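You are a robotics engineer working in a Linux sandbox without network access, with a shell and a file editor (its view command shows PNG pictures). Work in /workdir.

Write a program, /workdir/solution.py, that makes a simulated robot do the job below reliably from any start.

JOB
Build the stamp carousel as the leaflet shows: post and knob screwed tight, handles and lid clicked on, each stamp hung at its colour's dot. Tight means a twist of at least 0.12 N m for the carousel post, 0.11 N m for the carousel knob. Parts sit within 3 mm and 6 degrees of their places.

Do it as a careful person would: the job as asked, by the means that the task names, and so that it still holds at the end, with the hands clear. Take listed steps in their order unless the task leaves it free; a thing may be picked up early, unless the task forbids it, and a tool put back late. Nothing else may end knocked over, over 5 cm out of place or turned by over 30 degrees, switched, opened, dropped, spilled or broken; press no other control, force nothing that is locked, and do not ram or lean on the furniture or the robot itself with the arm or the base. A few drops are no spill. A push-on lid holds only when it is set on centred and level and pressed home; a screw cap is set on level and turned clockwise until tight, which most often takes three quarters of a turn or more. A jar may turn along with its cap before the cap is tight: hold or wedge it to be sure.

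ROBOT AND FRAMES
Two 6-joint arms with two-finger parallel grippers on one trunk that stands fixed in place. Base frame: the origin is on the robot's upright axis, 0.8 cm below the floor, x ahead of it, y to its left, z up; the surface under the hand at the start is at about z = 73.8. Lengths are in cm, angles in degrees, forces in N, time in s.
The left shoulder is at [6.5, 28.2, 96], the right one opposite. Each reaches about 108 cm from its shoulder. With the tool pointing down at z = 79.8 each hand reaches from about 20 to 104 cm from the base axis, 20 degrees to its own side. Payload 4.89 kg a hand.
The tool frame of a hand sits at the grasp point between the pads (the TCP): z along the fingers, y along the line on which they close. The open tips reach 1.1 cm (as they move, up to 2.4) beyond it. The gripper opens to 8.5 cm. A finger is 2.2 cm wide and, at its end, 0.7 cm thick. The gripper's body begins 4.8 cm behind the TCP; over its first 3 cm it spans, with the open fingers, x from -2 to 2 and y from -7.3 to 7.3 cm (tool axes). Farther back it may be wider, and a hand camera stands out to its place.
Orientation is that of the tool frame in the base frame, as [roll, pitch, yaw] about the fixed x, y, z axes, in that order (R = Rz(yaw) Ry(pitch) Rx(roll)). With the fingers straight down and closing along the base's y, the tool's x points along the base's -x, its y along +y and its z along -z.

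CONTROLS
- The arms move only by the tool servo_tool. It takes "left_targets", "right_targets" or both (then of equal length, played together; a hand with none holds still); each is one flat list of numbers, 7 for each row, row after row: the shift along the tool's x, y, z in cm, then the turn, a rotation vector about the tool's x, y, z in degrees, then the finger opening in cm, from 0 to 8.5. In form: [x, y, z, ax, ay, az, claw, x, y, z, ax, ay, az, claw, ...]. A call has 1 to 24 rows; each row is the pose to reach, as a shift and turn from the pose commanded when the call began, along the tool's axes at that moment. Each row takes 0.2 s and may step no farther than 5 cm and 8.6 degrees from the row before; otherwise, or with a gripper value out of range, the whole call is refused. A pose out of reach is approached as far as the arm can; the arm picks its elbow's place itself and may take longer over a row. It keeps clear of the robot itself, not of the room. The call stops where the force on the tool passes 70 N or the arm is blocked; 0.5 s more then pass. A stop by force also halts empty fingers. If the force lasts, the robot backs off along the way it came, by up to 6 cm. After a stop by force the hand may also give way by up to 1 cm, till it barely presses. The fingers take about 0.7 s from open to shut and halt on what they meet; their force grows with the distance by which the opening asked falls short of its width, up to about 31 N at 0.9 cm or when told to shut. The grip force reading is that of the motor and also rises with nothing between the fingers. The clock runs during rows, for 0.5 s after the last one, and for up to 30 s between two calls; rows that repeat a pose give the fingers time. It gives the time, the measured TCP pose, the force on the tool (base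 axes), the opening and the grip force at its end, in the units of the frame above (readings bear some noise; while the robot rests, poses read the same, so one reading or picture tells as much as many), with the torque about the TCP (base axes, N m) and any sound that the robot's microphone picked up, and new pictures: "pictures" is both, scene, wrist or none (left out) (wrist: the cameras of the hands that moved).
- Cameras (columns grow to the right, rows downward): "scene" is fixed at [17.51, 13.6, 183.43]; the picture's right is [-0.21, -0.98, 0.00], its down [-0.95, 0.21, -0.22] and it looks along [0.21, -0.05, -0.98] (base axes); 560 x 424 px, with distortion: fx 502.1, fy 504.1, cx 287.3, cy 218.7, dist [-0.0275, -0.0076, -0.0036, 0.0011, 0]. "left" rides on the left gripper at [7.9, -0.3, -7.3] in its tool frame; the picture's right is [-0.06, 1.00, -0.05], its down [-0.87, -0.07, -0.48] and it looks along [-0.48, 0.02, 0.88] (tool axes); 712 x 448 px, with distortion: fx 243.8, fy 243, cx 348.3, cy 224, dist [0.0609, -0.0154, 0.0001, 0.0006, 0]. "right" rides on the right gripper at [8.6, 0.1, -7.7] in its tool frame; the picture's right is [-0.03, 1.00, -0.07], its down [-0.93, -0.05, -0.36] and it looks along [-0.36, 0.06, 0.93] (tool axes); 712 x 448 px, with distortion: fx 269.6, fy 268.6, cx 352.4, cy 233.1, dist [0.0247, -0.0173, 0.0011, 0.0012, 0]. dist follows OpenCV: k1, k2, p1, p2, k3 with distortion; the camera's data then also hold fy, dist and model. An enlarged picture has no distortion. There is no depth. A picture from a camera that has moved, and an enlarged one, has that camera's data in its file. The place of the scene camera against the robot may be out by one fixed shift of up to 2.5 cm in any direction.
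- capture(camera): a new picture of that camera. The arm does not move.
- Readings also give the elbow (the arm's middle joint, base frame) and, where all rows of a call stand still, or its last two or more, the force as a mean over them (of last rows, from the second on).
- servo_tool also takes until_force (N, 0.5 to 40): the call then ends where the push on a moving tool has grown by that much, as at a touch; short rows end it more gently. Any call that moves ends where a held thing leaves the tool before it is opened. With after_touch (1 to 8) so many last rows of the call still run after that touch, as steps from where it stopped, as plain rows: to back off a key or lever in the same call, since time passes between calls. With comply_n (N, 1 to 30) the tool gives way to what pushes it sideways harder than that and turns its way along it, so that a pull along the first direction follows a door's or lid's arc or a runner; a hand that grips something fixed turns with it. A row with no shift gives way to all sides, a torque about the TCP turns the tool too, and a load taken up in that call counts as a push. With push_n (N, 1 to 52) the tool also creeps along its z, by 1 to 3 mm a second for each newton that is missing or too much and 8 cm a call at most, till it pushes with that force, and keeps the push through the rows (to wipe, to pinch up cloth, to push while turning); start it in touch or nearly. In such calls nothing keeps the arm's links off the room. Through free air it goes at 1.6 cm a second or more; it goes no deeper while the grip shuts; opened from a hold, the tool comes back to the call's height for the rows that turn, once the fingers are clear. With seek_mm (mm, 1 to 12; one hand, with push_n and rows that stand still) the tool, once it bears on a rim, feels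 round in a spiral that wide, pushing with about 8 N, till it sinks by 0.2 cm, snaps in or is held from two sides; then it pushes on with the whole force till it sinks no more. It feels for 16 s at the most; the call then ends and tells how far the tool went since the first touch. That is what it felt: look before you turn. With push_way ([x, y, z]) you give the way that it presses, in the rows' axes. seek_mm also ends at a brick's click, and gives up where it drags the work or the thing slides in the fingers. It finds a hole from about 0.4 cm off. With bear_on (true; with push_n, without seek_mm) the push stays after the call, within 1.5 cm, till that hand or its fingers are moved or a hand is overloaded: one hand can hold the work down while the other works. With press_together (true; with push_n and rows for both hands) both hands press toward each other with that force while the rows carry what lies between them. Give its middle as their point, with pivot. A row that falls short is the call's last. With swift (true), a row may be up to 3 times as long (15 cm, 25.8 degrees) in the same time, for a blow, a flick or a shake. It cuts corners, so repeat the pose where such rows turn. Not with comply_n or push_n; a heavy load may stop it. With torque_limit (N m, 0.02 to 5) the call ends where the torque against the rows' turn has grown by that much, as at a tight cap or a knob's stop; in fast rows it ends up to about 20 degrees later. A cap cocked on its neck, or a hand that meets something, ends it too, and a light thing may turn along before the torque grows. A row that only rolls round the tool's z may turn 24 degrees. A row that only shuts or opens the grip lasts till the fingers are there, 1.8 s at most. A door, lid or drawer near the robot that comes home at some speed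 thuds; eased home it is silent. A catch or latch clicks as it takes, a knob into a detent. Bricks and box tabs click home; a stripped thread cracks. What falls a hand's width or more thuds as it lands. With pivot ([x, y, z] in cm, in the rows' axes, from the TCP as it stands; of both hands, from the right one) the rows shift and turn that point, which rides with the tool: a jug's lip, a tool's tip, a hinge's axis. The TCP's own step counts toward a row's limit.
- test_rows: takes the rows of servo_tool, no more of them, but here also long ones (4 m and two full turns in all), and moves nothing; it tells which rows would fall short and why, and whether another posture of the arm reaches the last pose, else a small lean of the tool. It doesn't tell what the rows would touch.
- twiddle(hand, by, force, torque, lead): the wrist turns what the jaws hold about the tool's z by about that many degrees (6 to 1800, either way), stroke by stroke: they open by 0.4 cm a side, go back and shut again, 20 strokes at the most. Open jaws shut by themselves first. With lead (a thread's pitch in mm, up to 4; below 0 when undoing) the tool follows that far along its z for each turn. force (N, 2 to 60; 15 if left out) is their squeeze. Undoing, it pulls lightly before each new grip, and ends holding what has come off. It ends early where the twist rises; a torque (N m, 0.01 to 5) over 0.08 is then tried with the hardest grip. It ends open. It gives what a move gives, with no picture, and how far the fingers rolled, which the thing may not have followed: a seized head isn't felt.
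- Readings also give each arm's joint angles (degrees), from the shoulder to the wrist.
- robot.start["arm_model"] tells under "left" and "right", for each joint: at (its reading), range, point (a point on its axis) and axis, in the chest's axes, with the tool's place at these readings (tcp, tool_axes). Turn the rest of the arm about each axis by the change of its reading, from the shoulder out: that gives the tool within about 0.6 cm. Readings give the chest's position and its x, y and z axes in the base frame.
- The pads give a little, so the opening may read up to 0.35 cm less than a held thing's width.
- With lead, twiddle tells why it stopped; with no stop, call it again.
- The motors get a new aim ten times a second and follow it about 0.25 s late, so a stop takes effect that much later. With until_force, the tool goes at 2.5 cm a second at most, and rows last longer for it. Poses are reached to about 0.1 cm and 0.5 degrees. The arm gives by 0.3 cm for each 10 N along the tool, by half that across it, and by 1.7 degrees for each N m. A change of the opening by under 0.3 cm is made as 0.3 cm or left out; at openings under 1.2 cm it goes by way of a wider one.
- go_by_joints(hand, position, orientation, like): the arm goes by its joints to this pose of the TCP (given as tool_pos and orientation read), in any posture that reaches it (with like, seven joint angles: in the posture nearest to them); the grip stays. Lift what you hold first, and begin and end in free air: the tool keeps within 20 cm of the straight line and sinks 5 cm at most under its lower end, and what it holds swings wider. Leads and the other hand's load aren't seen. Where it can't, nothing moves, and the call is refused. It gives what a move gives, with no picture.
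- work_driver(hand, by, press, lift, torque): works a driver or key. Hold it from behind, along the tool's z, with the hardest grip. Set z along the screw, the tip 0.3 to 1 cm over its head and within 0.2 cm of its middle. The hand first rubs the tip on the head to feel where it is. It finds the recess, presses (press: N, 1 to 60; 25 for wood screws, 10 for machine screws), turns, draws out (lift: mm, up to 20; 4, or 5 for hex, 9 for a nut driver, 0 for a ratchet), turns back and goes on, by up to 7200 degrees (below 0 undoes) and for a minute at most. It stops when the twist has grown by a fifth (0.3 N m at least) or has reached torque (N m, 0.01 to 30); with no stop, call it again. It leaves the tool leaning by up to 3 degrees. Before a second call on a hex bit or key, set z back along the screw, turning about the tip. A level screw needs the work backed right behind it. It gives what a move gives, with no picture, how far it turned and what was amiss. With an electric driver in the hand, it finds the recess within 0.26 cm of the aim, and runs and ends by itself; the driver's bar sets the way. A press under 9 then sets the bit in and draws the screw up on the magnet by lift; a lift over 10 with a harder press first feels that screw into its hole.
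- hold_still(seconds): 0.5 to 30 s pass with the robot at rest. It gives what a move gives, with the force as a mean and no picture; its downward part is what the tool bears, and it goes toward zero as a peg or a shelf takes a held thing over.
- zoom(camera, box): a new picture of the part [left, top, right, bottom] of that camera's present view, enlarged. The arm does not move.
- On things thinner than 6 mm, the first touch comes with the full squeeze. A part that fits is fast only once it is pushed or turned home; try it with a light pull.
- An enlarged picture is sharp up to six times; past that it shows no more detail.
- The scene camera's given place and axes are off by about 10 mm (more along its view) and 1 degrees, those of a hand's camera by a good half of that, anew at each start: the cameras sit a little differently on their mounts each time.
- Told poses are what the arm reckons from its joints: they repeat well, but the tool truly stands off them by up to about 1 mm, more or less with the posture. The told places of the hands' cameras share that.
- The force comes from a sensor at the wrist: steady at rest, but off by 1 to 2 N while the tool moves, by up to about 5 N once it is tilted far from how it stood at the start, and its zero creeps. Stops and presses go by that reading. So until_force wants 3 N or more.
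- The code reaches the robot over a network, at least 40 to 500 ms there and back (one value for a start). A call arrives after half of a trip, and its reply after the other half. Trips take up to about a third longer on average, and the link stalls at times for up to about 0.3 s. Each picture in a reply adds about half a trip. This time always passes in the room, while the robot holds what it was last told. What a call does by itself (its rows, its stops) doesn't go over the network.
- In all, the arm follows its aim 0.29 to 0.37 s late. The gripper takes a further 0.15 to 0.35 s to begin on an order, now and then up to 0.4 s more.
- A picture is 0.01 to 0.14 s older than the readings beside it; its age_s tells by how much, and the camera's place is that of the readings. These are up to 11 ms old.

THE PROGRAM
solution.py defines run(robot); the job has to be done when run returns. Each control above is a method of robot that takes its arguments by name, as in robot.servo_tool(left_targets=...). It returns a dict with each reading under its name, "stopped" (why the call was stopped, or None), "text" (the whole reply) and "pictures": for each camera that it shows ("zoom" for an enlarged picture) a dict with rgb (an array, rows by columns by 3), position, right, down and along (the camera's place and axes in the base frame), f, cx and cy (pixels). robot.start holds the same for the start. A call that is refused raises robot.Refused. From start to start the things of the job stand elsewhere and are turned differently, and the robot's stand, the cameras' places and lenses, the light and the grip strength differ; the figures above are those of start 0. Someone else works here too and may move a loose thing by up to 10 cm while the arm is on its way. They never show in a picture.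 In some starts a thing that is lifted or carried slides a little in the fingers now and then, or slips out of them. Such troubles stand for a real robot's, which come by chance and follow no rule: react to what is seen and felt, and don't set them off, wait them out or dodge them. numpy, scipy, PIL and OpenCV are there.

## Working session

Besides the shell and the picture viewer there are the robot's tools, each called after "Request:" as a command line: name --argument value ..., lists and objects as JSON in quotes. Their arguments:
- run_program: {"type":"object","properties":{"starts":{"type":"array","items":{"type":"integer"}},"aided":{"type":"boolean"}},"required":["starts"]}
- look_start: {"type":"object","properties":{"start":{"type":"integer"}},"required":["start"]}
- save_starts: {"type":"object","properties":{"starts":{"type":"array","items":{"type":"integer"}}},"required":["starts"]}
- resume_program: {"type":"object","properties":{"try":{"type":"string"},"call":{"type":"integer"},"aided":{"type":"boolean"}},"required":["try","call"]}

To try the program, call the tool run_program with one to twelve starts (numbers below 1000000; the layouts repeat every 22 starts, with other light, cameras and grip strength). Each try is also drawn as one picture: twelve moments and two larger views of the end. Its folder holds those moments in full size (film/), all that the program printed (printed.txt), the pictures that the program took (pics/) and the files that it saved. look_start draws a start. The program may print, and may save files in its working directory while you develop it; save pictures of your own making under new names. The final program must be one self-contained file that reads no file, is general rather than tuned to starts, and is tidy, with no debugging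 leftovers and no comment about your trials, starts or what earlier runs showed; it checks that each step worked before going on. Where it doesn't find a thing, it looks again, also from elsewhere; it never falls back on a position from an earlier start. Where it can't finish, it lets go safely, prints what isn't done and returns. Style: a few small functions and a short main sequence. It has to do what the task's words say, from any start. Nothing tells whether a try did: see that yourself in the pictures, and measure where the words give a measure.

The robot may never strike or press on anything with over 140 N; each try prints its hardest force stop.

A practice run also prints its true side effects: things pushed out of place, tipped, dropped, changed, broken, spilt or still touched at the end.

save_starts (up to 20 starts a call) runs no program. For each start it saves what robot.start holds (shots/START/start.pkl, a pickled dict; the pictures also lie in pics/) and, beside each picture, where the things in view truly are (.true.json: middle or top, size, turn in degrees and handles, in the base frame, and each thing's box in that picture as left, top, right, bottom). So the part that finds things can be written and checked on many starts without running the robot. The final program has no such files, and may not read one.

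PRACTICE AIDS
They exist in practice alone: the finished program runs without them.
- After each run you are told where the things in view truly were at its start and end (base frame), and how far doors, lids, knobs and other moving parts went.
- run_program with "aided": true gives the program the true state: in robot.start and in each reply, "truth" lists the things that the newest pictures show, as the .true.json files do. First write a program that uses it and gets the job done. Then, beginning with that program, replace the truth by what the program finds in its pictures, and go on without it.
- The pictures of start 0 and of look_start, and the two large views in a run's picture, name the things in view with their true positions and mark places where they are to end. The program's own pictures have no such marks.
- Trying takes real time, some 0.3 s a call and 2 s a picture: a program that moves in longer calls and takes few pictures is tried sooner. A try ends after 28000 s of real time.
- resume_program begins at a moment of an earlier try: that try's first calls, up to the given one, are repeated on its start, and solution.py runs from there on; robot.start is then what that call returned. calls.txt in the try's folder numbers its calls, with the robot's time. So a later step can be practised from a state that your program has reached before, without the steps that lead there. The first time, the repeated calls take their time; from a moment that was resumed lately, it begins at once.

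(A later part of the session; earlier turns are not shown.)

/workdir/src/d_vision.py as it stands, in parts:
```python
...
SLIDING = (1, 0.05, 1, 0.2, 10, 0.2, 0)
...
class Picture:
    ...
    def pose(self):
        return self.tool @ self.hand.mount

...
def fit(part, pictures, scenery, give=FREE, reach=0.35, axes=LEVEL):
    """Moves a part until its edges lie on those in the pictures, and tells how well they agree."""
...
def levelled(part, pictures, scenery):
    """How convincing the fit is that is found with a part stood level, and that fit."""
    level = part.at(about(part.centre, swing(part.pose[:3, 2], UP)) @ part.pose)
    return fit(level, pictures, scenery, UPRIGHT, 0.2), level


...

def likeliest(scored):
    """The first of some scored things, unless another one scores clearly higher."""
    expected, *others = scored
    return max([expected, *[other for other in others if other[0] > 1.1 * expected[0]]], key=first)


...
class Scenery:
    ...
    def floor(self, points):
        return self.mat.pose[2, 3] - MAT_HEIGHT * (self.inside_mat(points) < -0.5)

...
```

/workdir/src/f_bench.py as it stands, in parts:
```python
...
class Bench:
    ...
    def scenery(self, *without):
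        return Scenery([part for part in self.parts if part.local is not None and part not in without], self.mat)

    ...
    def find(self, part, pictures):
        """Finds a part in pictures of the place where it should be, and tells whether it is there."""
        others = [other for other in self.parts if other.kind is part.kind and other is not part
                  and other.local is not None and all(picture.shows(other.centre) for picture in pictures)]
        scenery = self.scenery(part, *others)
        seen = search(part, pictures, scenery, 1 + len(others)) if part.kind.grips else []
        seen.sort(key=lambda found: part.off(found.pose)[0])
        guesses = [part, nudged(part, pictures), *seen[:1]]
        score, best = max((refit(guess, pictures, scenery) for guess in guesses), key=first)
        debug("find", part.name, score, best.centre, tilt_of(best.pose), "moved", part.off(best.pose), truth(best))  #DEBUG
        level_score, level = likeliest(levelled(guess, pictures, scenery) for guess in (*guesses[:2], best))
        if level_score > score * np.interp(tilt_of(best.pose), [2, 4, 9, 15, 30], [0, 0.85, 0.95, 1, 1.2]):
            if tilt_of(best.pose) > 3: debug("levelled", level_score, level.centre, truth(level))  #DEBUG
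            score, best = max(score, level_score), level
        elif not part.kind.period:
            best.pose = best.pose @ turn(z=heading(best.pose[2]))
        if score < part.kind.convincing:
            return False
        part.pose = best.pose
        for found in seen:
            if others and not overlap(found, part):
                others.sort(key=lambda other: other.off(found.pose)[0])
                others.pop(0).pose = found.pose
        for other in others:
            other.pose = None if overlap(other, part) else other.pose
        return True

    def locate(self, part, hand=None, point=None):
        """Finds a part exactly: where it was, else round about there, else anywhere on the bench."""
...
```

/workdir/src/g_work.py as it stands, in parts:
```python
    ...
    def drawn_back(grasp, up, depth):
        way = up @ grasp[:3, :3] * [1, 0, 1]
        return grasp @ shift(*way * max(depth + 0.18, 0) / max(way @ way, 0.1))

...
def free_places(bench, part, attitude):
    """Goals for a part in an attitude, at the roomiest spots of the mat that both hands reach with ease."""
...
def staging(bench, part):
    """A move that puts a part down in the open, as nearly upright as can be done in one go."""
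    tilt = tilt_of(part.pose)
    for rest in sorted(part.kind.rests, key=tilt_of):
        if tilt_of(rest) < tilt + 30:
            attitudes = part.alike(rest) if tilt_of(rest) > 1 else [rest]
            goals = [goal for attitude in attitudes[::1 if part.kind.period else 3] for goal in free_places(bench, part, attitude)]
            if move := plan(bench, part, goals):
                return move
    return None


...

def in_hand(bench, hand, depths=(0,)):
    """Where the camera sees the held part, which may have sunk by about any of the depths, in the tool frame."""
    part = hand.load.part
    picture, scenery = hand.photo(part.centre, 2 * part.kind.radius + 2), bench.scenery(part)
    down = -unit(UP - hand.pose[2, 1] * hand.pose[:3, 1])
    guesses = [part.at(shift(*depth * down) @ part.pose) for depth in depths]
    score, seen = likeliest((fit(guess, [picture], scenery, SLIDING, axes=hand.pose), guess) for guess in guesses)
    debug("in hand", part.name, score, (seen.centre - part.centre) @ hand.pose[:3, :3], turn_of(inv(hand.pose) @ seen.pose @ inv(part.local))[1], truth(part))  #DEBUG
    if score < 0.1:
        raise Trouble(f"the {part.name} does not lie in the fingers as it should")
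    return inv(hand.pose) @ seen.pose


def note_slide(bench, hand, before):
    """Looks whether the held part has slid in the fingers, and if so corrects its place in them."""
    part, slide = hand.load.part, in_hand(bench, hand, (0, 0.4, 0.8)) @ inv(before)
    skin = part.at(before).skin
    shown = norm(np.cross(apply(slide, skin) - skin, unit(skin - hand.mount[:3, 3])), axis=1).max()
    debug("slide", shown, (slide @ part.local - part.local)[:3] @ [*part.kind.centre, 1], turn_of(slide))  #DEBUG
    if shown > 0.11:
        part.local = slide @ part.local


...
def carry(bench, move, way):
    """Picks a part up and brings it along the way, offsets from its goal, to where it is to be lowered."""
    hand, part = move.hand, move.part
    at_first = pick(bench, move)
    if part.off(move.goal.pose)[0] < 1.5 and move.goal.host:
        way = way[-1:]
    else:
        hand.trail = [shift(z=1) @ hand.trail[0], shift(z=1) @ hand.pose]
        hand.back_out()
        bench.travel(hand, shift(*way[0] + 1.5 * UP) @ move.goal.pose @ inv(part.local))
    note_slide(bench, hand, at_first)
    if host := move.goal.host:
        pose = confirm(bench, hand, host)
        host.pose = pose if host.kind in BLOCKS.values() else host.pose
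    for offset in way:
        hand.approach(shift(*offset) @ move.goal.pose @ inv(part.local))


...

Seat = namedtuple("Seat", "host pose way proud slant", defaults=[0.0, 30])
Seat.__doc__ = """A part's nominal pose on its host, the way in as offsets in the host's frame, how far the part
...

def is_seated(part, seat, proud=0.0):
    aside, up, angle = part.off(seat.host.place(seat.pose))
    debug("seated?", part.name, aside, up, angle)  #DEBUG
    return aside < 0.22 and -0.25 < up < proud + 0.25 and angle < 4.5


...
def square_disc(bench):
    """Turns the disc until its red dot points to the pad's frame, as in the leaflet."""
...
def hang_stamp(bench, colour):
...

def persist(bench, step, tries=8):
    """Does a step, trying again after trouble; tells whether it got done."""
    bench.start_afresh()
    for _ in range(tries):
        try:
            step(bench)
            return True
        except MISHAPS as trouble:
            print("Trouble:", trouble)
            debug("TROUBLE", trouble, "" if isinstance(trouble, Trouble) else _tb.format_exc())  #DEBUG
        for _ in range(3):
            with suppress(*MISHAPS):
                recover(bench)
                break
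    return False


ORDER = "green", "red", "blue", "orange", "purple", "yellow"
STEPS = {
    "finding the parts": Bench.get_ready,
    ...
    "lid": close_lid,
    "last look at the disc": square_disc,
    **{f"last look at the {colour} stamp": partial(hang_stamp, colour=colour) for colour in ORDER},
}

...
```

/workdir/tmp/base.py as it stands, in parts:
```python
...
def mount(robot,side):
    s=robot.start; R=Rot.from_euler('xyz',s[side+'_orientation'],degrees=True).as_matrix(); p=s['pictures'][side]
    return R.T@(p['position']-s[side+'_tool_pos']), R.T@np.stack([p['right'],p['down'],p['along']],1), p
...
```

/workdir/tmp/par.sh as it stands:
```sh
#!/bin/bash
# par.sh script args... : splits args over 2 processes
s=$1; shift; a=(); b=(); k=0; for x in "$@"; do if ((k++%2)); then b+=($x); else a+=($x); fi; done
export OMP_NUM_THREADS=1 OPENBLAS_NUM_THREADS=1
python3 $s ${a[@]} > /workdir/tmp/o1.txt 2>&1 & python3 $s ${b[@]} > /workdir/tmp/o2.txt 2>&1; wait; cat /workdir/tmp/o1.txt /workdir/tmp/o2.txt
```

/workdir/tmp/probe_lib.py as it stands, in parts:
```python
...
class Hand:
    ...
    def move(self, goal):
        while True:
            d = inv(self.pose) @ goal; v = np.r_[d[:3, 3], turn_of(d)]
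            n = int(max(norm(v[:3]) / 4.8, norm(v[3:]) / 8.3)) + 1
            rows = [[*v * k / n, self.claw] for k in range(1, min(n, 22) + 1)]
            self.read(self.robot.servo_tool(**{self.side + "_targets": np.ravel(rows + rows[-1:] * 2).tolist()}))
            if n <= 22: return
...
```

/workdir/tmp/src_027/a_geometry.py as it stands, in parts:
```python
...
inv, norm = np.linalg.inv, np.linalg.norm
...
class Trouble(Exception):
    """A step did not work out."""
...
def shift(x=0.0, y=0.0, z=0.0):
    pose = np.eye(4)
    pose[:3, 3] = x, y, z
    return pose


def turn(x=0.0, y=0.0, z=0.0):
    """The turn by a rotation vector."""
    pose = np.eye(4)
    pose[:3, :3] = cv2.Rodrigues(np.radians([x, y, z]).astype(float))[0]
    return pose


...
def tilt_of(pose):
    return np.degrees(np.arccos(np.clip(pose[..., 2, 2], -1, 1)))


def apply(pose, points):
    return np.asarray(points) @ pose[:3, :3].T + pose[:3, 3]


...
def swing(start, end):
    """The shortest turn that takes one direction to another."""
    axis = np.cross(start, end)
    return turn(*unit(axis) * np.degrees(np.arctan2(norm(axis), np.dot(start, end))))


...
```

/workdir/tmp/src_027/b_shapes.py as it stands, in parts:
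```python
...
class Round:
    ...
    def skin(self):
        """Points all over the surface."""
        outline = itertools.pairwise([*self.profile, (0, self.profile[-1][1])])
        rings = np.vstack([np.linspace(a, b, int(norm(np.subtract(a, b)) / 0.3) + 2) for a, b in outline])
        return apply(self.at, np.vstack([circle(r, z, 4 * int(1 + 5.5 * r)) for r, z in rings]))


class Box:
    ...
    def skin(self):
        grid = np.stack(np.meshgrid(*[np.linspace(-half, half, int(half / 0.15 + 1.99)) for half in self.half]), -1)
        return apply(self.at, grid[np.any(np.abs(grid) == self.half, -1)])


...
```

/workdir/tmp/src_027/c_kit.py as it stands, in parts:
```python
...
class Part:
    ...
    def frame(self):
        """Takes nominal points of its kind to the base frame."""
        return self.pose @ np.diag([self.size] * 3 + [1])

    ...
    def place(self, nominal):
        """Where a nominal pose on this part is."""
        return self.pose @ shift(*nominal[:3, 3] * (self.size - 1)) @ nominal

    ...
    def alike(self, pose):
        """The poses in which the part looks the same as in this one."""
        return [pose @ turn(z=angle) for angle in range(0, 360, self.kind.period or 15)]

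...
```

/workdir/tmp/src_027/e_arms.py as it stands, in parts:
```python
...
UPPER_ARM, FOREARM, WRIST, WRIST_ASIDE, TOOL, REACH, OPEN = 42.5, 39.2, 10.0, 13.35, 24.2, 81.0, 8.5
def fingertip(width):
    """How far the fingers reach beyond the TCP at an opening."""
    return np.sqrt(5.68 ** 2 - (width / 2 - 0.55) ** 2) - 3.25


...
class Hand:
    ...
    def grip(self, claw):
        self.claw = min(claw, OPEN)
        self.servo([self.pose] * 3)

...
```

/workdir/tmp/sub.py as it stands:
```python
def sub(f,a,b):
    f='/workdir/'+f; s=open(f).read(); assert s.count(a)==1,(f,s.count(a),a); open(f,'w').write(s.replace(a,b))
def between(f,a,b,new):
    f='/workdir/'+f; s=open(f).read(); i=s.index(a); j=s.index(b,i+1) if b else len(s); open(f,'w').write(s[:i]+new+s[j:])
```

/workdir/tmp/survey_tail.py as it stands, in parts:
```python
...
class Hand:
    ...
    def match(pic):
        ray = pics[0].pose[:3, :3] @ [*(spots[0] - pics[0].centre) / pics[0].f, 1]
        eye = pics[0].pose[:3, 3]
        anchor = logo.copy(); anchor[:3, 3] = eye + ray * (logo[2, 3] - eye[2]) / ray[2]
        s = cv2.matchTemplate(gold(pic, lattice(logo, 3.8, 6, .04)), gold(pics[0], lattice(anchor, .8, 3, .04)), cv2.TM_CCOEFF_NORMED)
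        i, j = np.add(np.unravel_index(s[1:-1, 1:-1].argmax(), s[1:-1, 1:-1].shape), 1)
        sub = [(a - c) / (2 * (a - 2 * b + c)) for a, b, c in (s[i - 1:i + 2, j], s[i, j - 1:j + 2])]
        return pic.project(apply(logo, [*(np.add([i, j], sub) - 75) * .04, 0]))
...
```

```bash
cd /workdir && PYTHONPATH=tmp python3 - <<'E'
from sub import *
sub('src/d_vision.py','''def likeliest(scored):
    """The first of some scored things, unless another one scores clearly higher."""
    expected, *others = scored
    return max([expected, *[other for other in others if other[0] > 1.1 * expected[0]]], key=first)''','''def likeliest(scored, margin):
    """The first of some scored things, unless another one scores so many times as high."""
    expected, *others = scored
    return max([expected, *[other for other in others if other[0] > margin * expected[0]]], key=first)''')
sub('src/f_bench.py','likeliest(levelled(guess, pictures, scenery) for guess in (*guesses[:2], best))','likeliest([levelled(guess, pictures, scenery) for guess in (*guesses[:2], best)], 1.1)')
sub('src/g_work.py','''def in_hand(bench, hand, depths=(0,)):
    """Where the camera sees the held part, which may have sunk by about any of the depths, in the tool frame."""''','''def in_hand(bench, hand, depths=(0,), least=0.1):
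    """How clearly and where in the tool frame the held part is seen; it may have sunk by about any of the depths."""''')
sub('src/g_work.py','''    score, seen = likeliest((fit(guess, [picture], scenery, SLIDING, axes=hand.pose), guess) for guess in guesses)
''','''    scores = [fit(guess, [picture], scenery, SLIDING, axes=hand.pose) for guess in guesses]
    score, seen = likeliest(zip(scores, guesses), 1.4)
''')
sub('src/g_work.py','''    if score < 0.1:
        raise Trouble(f"the {part.name} does not lie in the fingers as it should")
    return inv(hand.pose) @ seen.pose


def note_slide(bench, hand, before):''','''    if score < least:
        raise Trouble(f"the {part.name} does not lie in the fingers as it should")
    return score, inv(hand.pose) @ seen.pose


def note_slide(bench, hand, score, before):''')
sub('src/g_work.py','in_hand(bench, hand, (0, 0.4, 0.8)) @ inv(before)','in_hand(bench, hand, (0, 0.4, 0.8), score / 3)[1] @ inv(before)')
sub('src/g_work.py','note_slide(bench, hand, at_first)','note_slide(bench, hand, *at_first)')
E
tmp/lg.sh 027_start11 170 300 170
```

```text
170 touch bearing [-0.03 0.02 -0.01] [0.03 0.01 0.28]
176 find bearing 0.81 [48.48 15.21 82.41] 0.77 moved [0.02 -0.04 1.05] ERR[-0.02 0.01 0.01] t0
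176 seated? bearing 0.15 0.06 0
176 DONE bearing
180 find disc 0.65 [52.41 38.42 75.19] 0.20 moved [0.03 0.06 0.01] ERR[-0.09 0.02 -0.01] t0
180 seated? disc 23.40 -8.54 149.24
180 plan disc left 0.62 1 2.99 1.10 [[12, 35, 77, 0, -0, 92.0], [-17, 38, 86, 0, 0, -89.0]]
184 find base 0.72 [48.36 10.49 75.59] 0.06 moved [0.11 0 0.06] 
186 confirm disc 0.66 [0.04 -0.02 0] 0.06
189 confirm disc 0.43 [0.02 -0.01 0] 0.03
190 grip 2.96 2.99
191 in hand disc 0.45 [0 0 0.01] -0.23 ERR[0 -0.05 0] t0
196 in hand disc 0.33 [-0.01 0 0.01] -0.17 ERR[-0.03 0.02 0.07] t0
196 slide 0.02 [0 0 0] [-0.09 0.06 0.07]
197 confirm base hidden
200 touch disc [0.03 0.02 -2.75] [0.04 2.75 0.24]
201 !! None stopped in row 6 (left hand): it sank and bears again, or is held from two sides; the commanded pose is now th 6 [[-0.16, -0.06, 0.0]]
202 touch disc [-0.06 -0.06 -0.09] [0.09 0.09 0.39]
208 find disc 0.59 [48.32 15.17 83.81] 0.44 moved [0.06 0.01 0.88] ERR[-0.08 0.07 0.01] t0
208 seated? disc 0.22 0.09 1.36
208 TROUBLE the disc does not sit as it should 
213 find disc 0.57 [48.31 15.16 83.79] 0.36 moved [0.01 0.03 0.36] ERR[-0.09 0.06 -0.01] t0
213 seated? disc 0.24 0.06 1.42
213 plan disc left 0.02 1 2.99 1.10 [[-17, 38, 86, 0, -0, 15.0], [-17, 38, 86, 0, 0, 17.0]]
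217 find base 0.65 [48.36 10.66 75.59] 0.73 moved [0.15 0 0.81] 
219 confirm disc 0.59 [0.01 -0.02 0] 0.10
223 confirm disc 0.43 [0 0 0] 0.08
224 grip 3.01 2.99
225 in hand disc 0.42 [0 0 0] -0.08 ERR[-0.11 0.06 -0.02] t0
226 in hand disc 0.41 [0 0 0] -0.07 ERR[-0.11 0.06 -0.02] t0
226 slide 0 [0 0 0] [0 0.01 0]
227 confirm base 0.65 [0 -0.07 0] 0.06
228 TROUBLE the left hand met something 
239 find disc 0.59 [48.35 15.20 83.81] 0.25 moved [0.04 -0.02 0.30] ERR[-0.05 0 0.01] t0
239 seated? disc 0.23 0.18 1.35
239 plan disc left 0.11 1 2.99 1.10 [[-17, 38, 86, 0, -0, -15.0], [-17, 38, 86, 0, 0, -14.0]]
243 find base 0.68 [48.28 10.38 75.57] 0.39 moved [0.29 -0.08 0.39] 
245 confirm disc 0.60 [0.03 0.02 0] 0.13
249 confirm disc 0.57 [-0.01 -0.02 0] 0.03
250 grip 2.96 2.99
251 in hand disc 0.54 [0 0 0.02] 0.30 ERR[-0.07 0.05 0.01] t0
252 in hand disc 0.52 [0 0 0.02] 0.30 ERR[-0.07 0.05 0.01] t0
252 slide 0 [0 0 0] [-0.01 -0.01 0]
253 confirm base hidden
254 TROUBLE the left hand met something 
265 find disc 0.57 [48.36 15.19 83.79] 0.35 moved [0.02 0.03 0.59] ERR[-0.04 -0.01 -0.01] t0
265 seated? disc 0.25 0.08 1.36
265 plan disc left 0.10 1 2.99 1.10 [[-17, 38, 86, 0, -0, -45.0], [-17, 38, 86, 0, 0, -44.0]]
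269 find base 0.64 [48.34 10.64 75.55] 0.75 moved [0.05 0.02 0.76] 
271 confirm disc 0.60 [0.02 0.06 0] 0.04
273 confirm disc 0.47 [0.01 -0.01 0] 0.09
274 grip 2.91 2.99
275 in hand disc 0.44 [0.01 0 -0.03] -0.15 ERR[0 0.01 -0.04] t0
276 in hand disc 0.42 [0.01 0 -0.03] -0.15 ERR[0 0.01 -0.04] t0
276 slide 0 [0 0 0] [0 0 0.01]
277 confirm base hidden
278 TROUBLE the left hand met something 
289 find disc 0.58 [48.37 15.21 83.78] 0.16 moved [0.03 0.01 0.35] ERR[-0.03 0.01 -0.02] t0
289 seated? disc 0.21 0.13 1.73
289 DONE disc
293 find collar 0.82 [39.19 7.85 74.69] 0.12 moved [0.21 -0.05 4.87] ERR[-0.01 0.05 -0.01] t0
293 seated? collar 11.76 -10.46 0
293 plan collar left 1.32 41 2.24 1.10 [[-30, 36, 77, -0, 0, 50.0], [-17, 38, 87, -0, -0, 30.0]]
297 find disc 0.66 [48.33 15.20 83.80] 0.14 moved [0.04 -0.02 0.14] ERR[-0.07 0 0] t0
299 confirm collar 0.80 [0.01 -0.01 0] 0
```

```bash
cd /workdir && PYTHONPATH=tmp python3 - <<'E'
from sub import *
sub('src/g_work.py','''def is_seated(part, seat, proud=0.0):
''','''def is_seated(part, seat, proud=0.0):
    """Whether a part is in its seat; a round one at the right height is centred by its post or peg."""
''')
sub('src/g_work.py','''    return aside < 0.22 and -0.25 < up < proud + 0.25 and angle < 4.5''','''    centred = aside < (0.45 if isinstance(part.kind.solids[0], Round) else 0.23)
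    return centred and -0.25 < up < proud + 0.25 and angle < 4.5''')
sub('src/g_work.py','''    "last look at the disc": square_disc,
    **{f"last look at the {colour} stamp": partial(hang_stamp, colour=colour) for colour in ORDER},
''','''    "last look": look_over,
''')
sub('src/g_work.py','''ORDER = "green", "red", "blue", "orange", "purple", "yellow"
''','')
sub('src/g_work.py','''Seat = namedtuple(''','''ORDER = "green", "red", "blue", "orange", "purple", "yellow"
Seat = namedtuple(''')
sub('src/g_work.py','''def persist(''','''def look_over(bench):
    """Puts right whatever has shifted since it was put on."""
    square_disc(bench)
    for colour in ORDER:
        hang_stamp(bench, colour)


def persist(''')
E
grep -nv '#DEBUG' src/*.py | awk -F: '{l=$0; sub(/^[^:]*:[^:]*:/,"",l); if (length(l)>120) print}'
```

```text
src/e_arms.py:147:            slope = np.arctan2(rise, out) - np.arccos((reach ** 2 + FOREARM ** 2 - UPPER_ARM ** 2) / 2 / reach / FOREARM)
src/e_arms.py:167:        return shift(*eye) @ swing(apply(upright, [-self.gaze, aside, 1]), point - eye) @ upright @ shift(*-self.mount[:3, 3])
src/f_bench.py:15:    peak = [k + (a - c) / (2 * (a - 2 * b + c)) for k, (a, b, c) in ((i, match[i - 1:i + 2, j]), (j, match[i, j - 1:j + 2]))]
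src/f_bench.py:168:        score, best = max(((fit(guess, of_base, None, (1, 1, 0, 0, 0, 10, 0.03), 0.7), guess) for guess in guesses), key=first)
src/g_work.py:13:        leans = np.array([turn(y=angle) @ shift(z=1 - fingertip(grip.width * part.size)) for angle in range(0, 360, 15)])
src/g_work.py:32:    return drawn_back(grasp, part.pose[2, :3], (np.maximum(scenery.floor(tips), part.skin[:, 2].min()) - tips[:, 2]).max())
src/g_work.py:107:            goals = [goal for attitude in attitudes[::1 if part.kind.period else 3] for goal in free_places(bench, part, attitude)]
src/g_work.py:278:            bench.locate(seat.host, move.hand, (seat.host.centre + seat.host.place(shift(*seat.pose[:2, 3]))[:3, 3]) / 2)
```

```bash
cd /workdir && PYTHONPATH=tmp python3 - <<'E'
from sub import *
sub('src/e_arms.py','''            slope = np.arctan2(rise, out) - np.arccos((reach ** 2 + FOREARM ** 2 - UPPER_ARM ** 2) / 2 / reach / FOREARM)
''','''            bend = np.arccos((reach ** 2 + FOREARM ** 2 - UPPER_ARM ** 2) / (2 * reach * FOREARM))
            slope = np.arctan2(rise, out) - bend
''')
sub('src/e_arms.py','''        return shift(*eye) @ swing(apply(upright, [-self.gaze, aside, 1]), point - eye) @ upright @ shift(*-self.mount[:3, 3])
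''','''        attitude = swing(apply(upright, [-self.gaze, aside, 1]), point - eye) @ upright
        return shift(*eye) @ attitude @ shift(*-self.mount[:3, 3])
''')
sub('src/f_bench.py','''    peak = [k + (a - c) / (2 * (a - 2 * b + c)) for k, (a, b, c) in ((i, match[i - 1:i + 2, j]), (j, match[i, j - 1:j + 2]))]
''','''    cuts = (i, match[i - 1:i + 2, j]), (j, match[i, j - 1:j + 2])
    peak = [k + (a - c) / (2 * (a - 2 * b + c)) for k, (a, b, c) in cuts]
''')
sub('src/f_bench.py','''        score, best = max(((fit(guess, of_base, None, (1, 1, 0, 0, 0, 10, 0.03), 0.7), guess) for guess in guesses), key=first)
''','''        scores = [fit(guess, of_base, None, (1, 1, 0, 0, 0, 10, 0.03), 0.7) for guess in guesses]
        score, best = max(zip(scores, guesses), key=first)
''')
sub('src/g_work.py','''        leans = np.array([turn(y=angle) @ shift(z=1 - fingertip(grip.width * part.size)) for angle in range(0, 360, 15)])
''','''        leans = [turn(y=angle) for angle in range(0, 360, 15)] @ shift(z=1 - fingertip(grip.width * part.size))
''')
sub('src/g_work.py','''    return drawn_back(grasp, part.pose[2, :3], (np.maximum(scenery.floor(tips), part.skin[:, 2].min()) - tips[:, 2]).max())
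''','''    ground = np.maximum(scenery.floor(tips), part.skin[:, 2].min())
    return drawn_back(grasp, part.pose[2, :3], (ground - tips[:, 2]).max())
''')
sub('src/g_work.py','''            attitudes = part.alike(rest) if tilt_of(rest) > 1 else [rest]
            goals = [goal for attitude in attitudes[::1 if part.kind.period else 3] for goal in free_places(bench, part, attitude)]
''','''            attitudes = part.alike(rest)[::1 if part.kind.period else 3] if tilt_of(rest) > 1 else [rest]
            goals = [goal for attitude in attitudes for goal in free_places(bench, part, attitude)]
''')
sub('src/g_work.py','''            bench.locate(seat.host, move.hand, (seat.host.centre + seat.host.place(shift(*seat.pose[:2, 3]))[:3, 3]) / 2)
''','''            foot = apply(seat.host.frame, seat.pose[:3, 3] * [1, 1, 0])
            bench.locate(seat.host, move.hand, (seat.host.centre + foot) / 2)
''')
E
./build.sh && cp -r src tmp/src_028 && time tmp/par.sh tmp/dry.py 0 3 | tail -5 | cut -c1-200
```

```text
1693 solution.py
  File "<string>", line 1506, in screw_on
  File "<string>", line 1414, in set_on
  File "<string>", line 1387, in insert
  File "<string>", line 1314, in carry
TypeError: note_slide() takes 4 positional arguments but 6 were given
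real	0m0.668s
user	0m1.212s
sys	0m0.095s
```

```bash
cd /workdir && grep -n "in_hand" tmp/dry.py
```

```text
18:confirm=lambda b,h,p:p.pose; in_hand=lambda b,h,d=0:h.load.part.local; fit=lambda *a,**k:1
```

```bash
cd /workdir && sed -i 's/in_hand=lambda b,h,d=0:h.load.part.local/in_hand=lambda b,h,d=0,l=0:(1,h.load.part.local)/' tmp/dry.py && time tmp/par.sh tmp/dry.py 0 3 | tail -5 | cut -c1-200
```

```text
0 col*L1 posL0 beaL2 disL1 colL1 knoL0 hanR3/ greL2 red*R1 hanR3/ redR2 blu*R1 hanR3/ bluR2 ora*R2 hanR3/ oraR2 hanR6/ purR2 hanR3/ yelR2 padL2 lid*L4 lidL2 14s rows 5930
3 posL0 beaL1 disL1 colL2 knoL0 hanR4/ greL2 hanR5/ redR3 hanR5/ bluL2 han*L8 hanL0 oraL3 pur*L0 han*R1 hanR3/ purL1 han*R4 hanR3/ yelL2 padL3 lidL2 17s rows 5961
real	0m17.807s
user	0m32.126s
sys	0m0.584s
```

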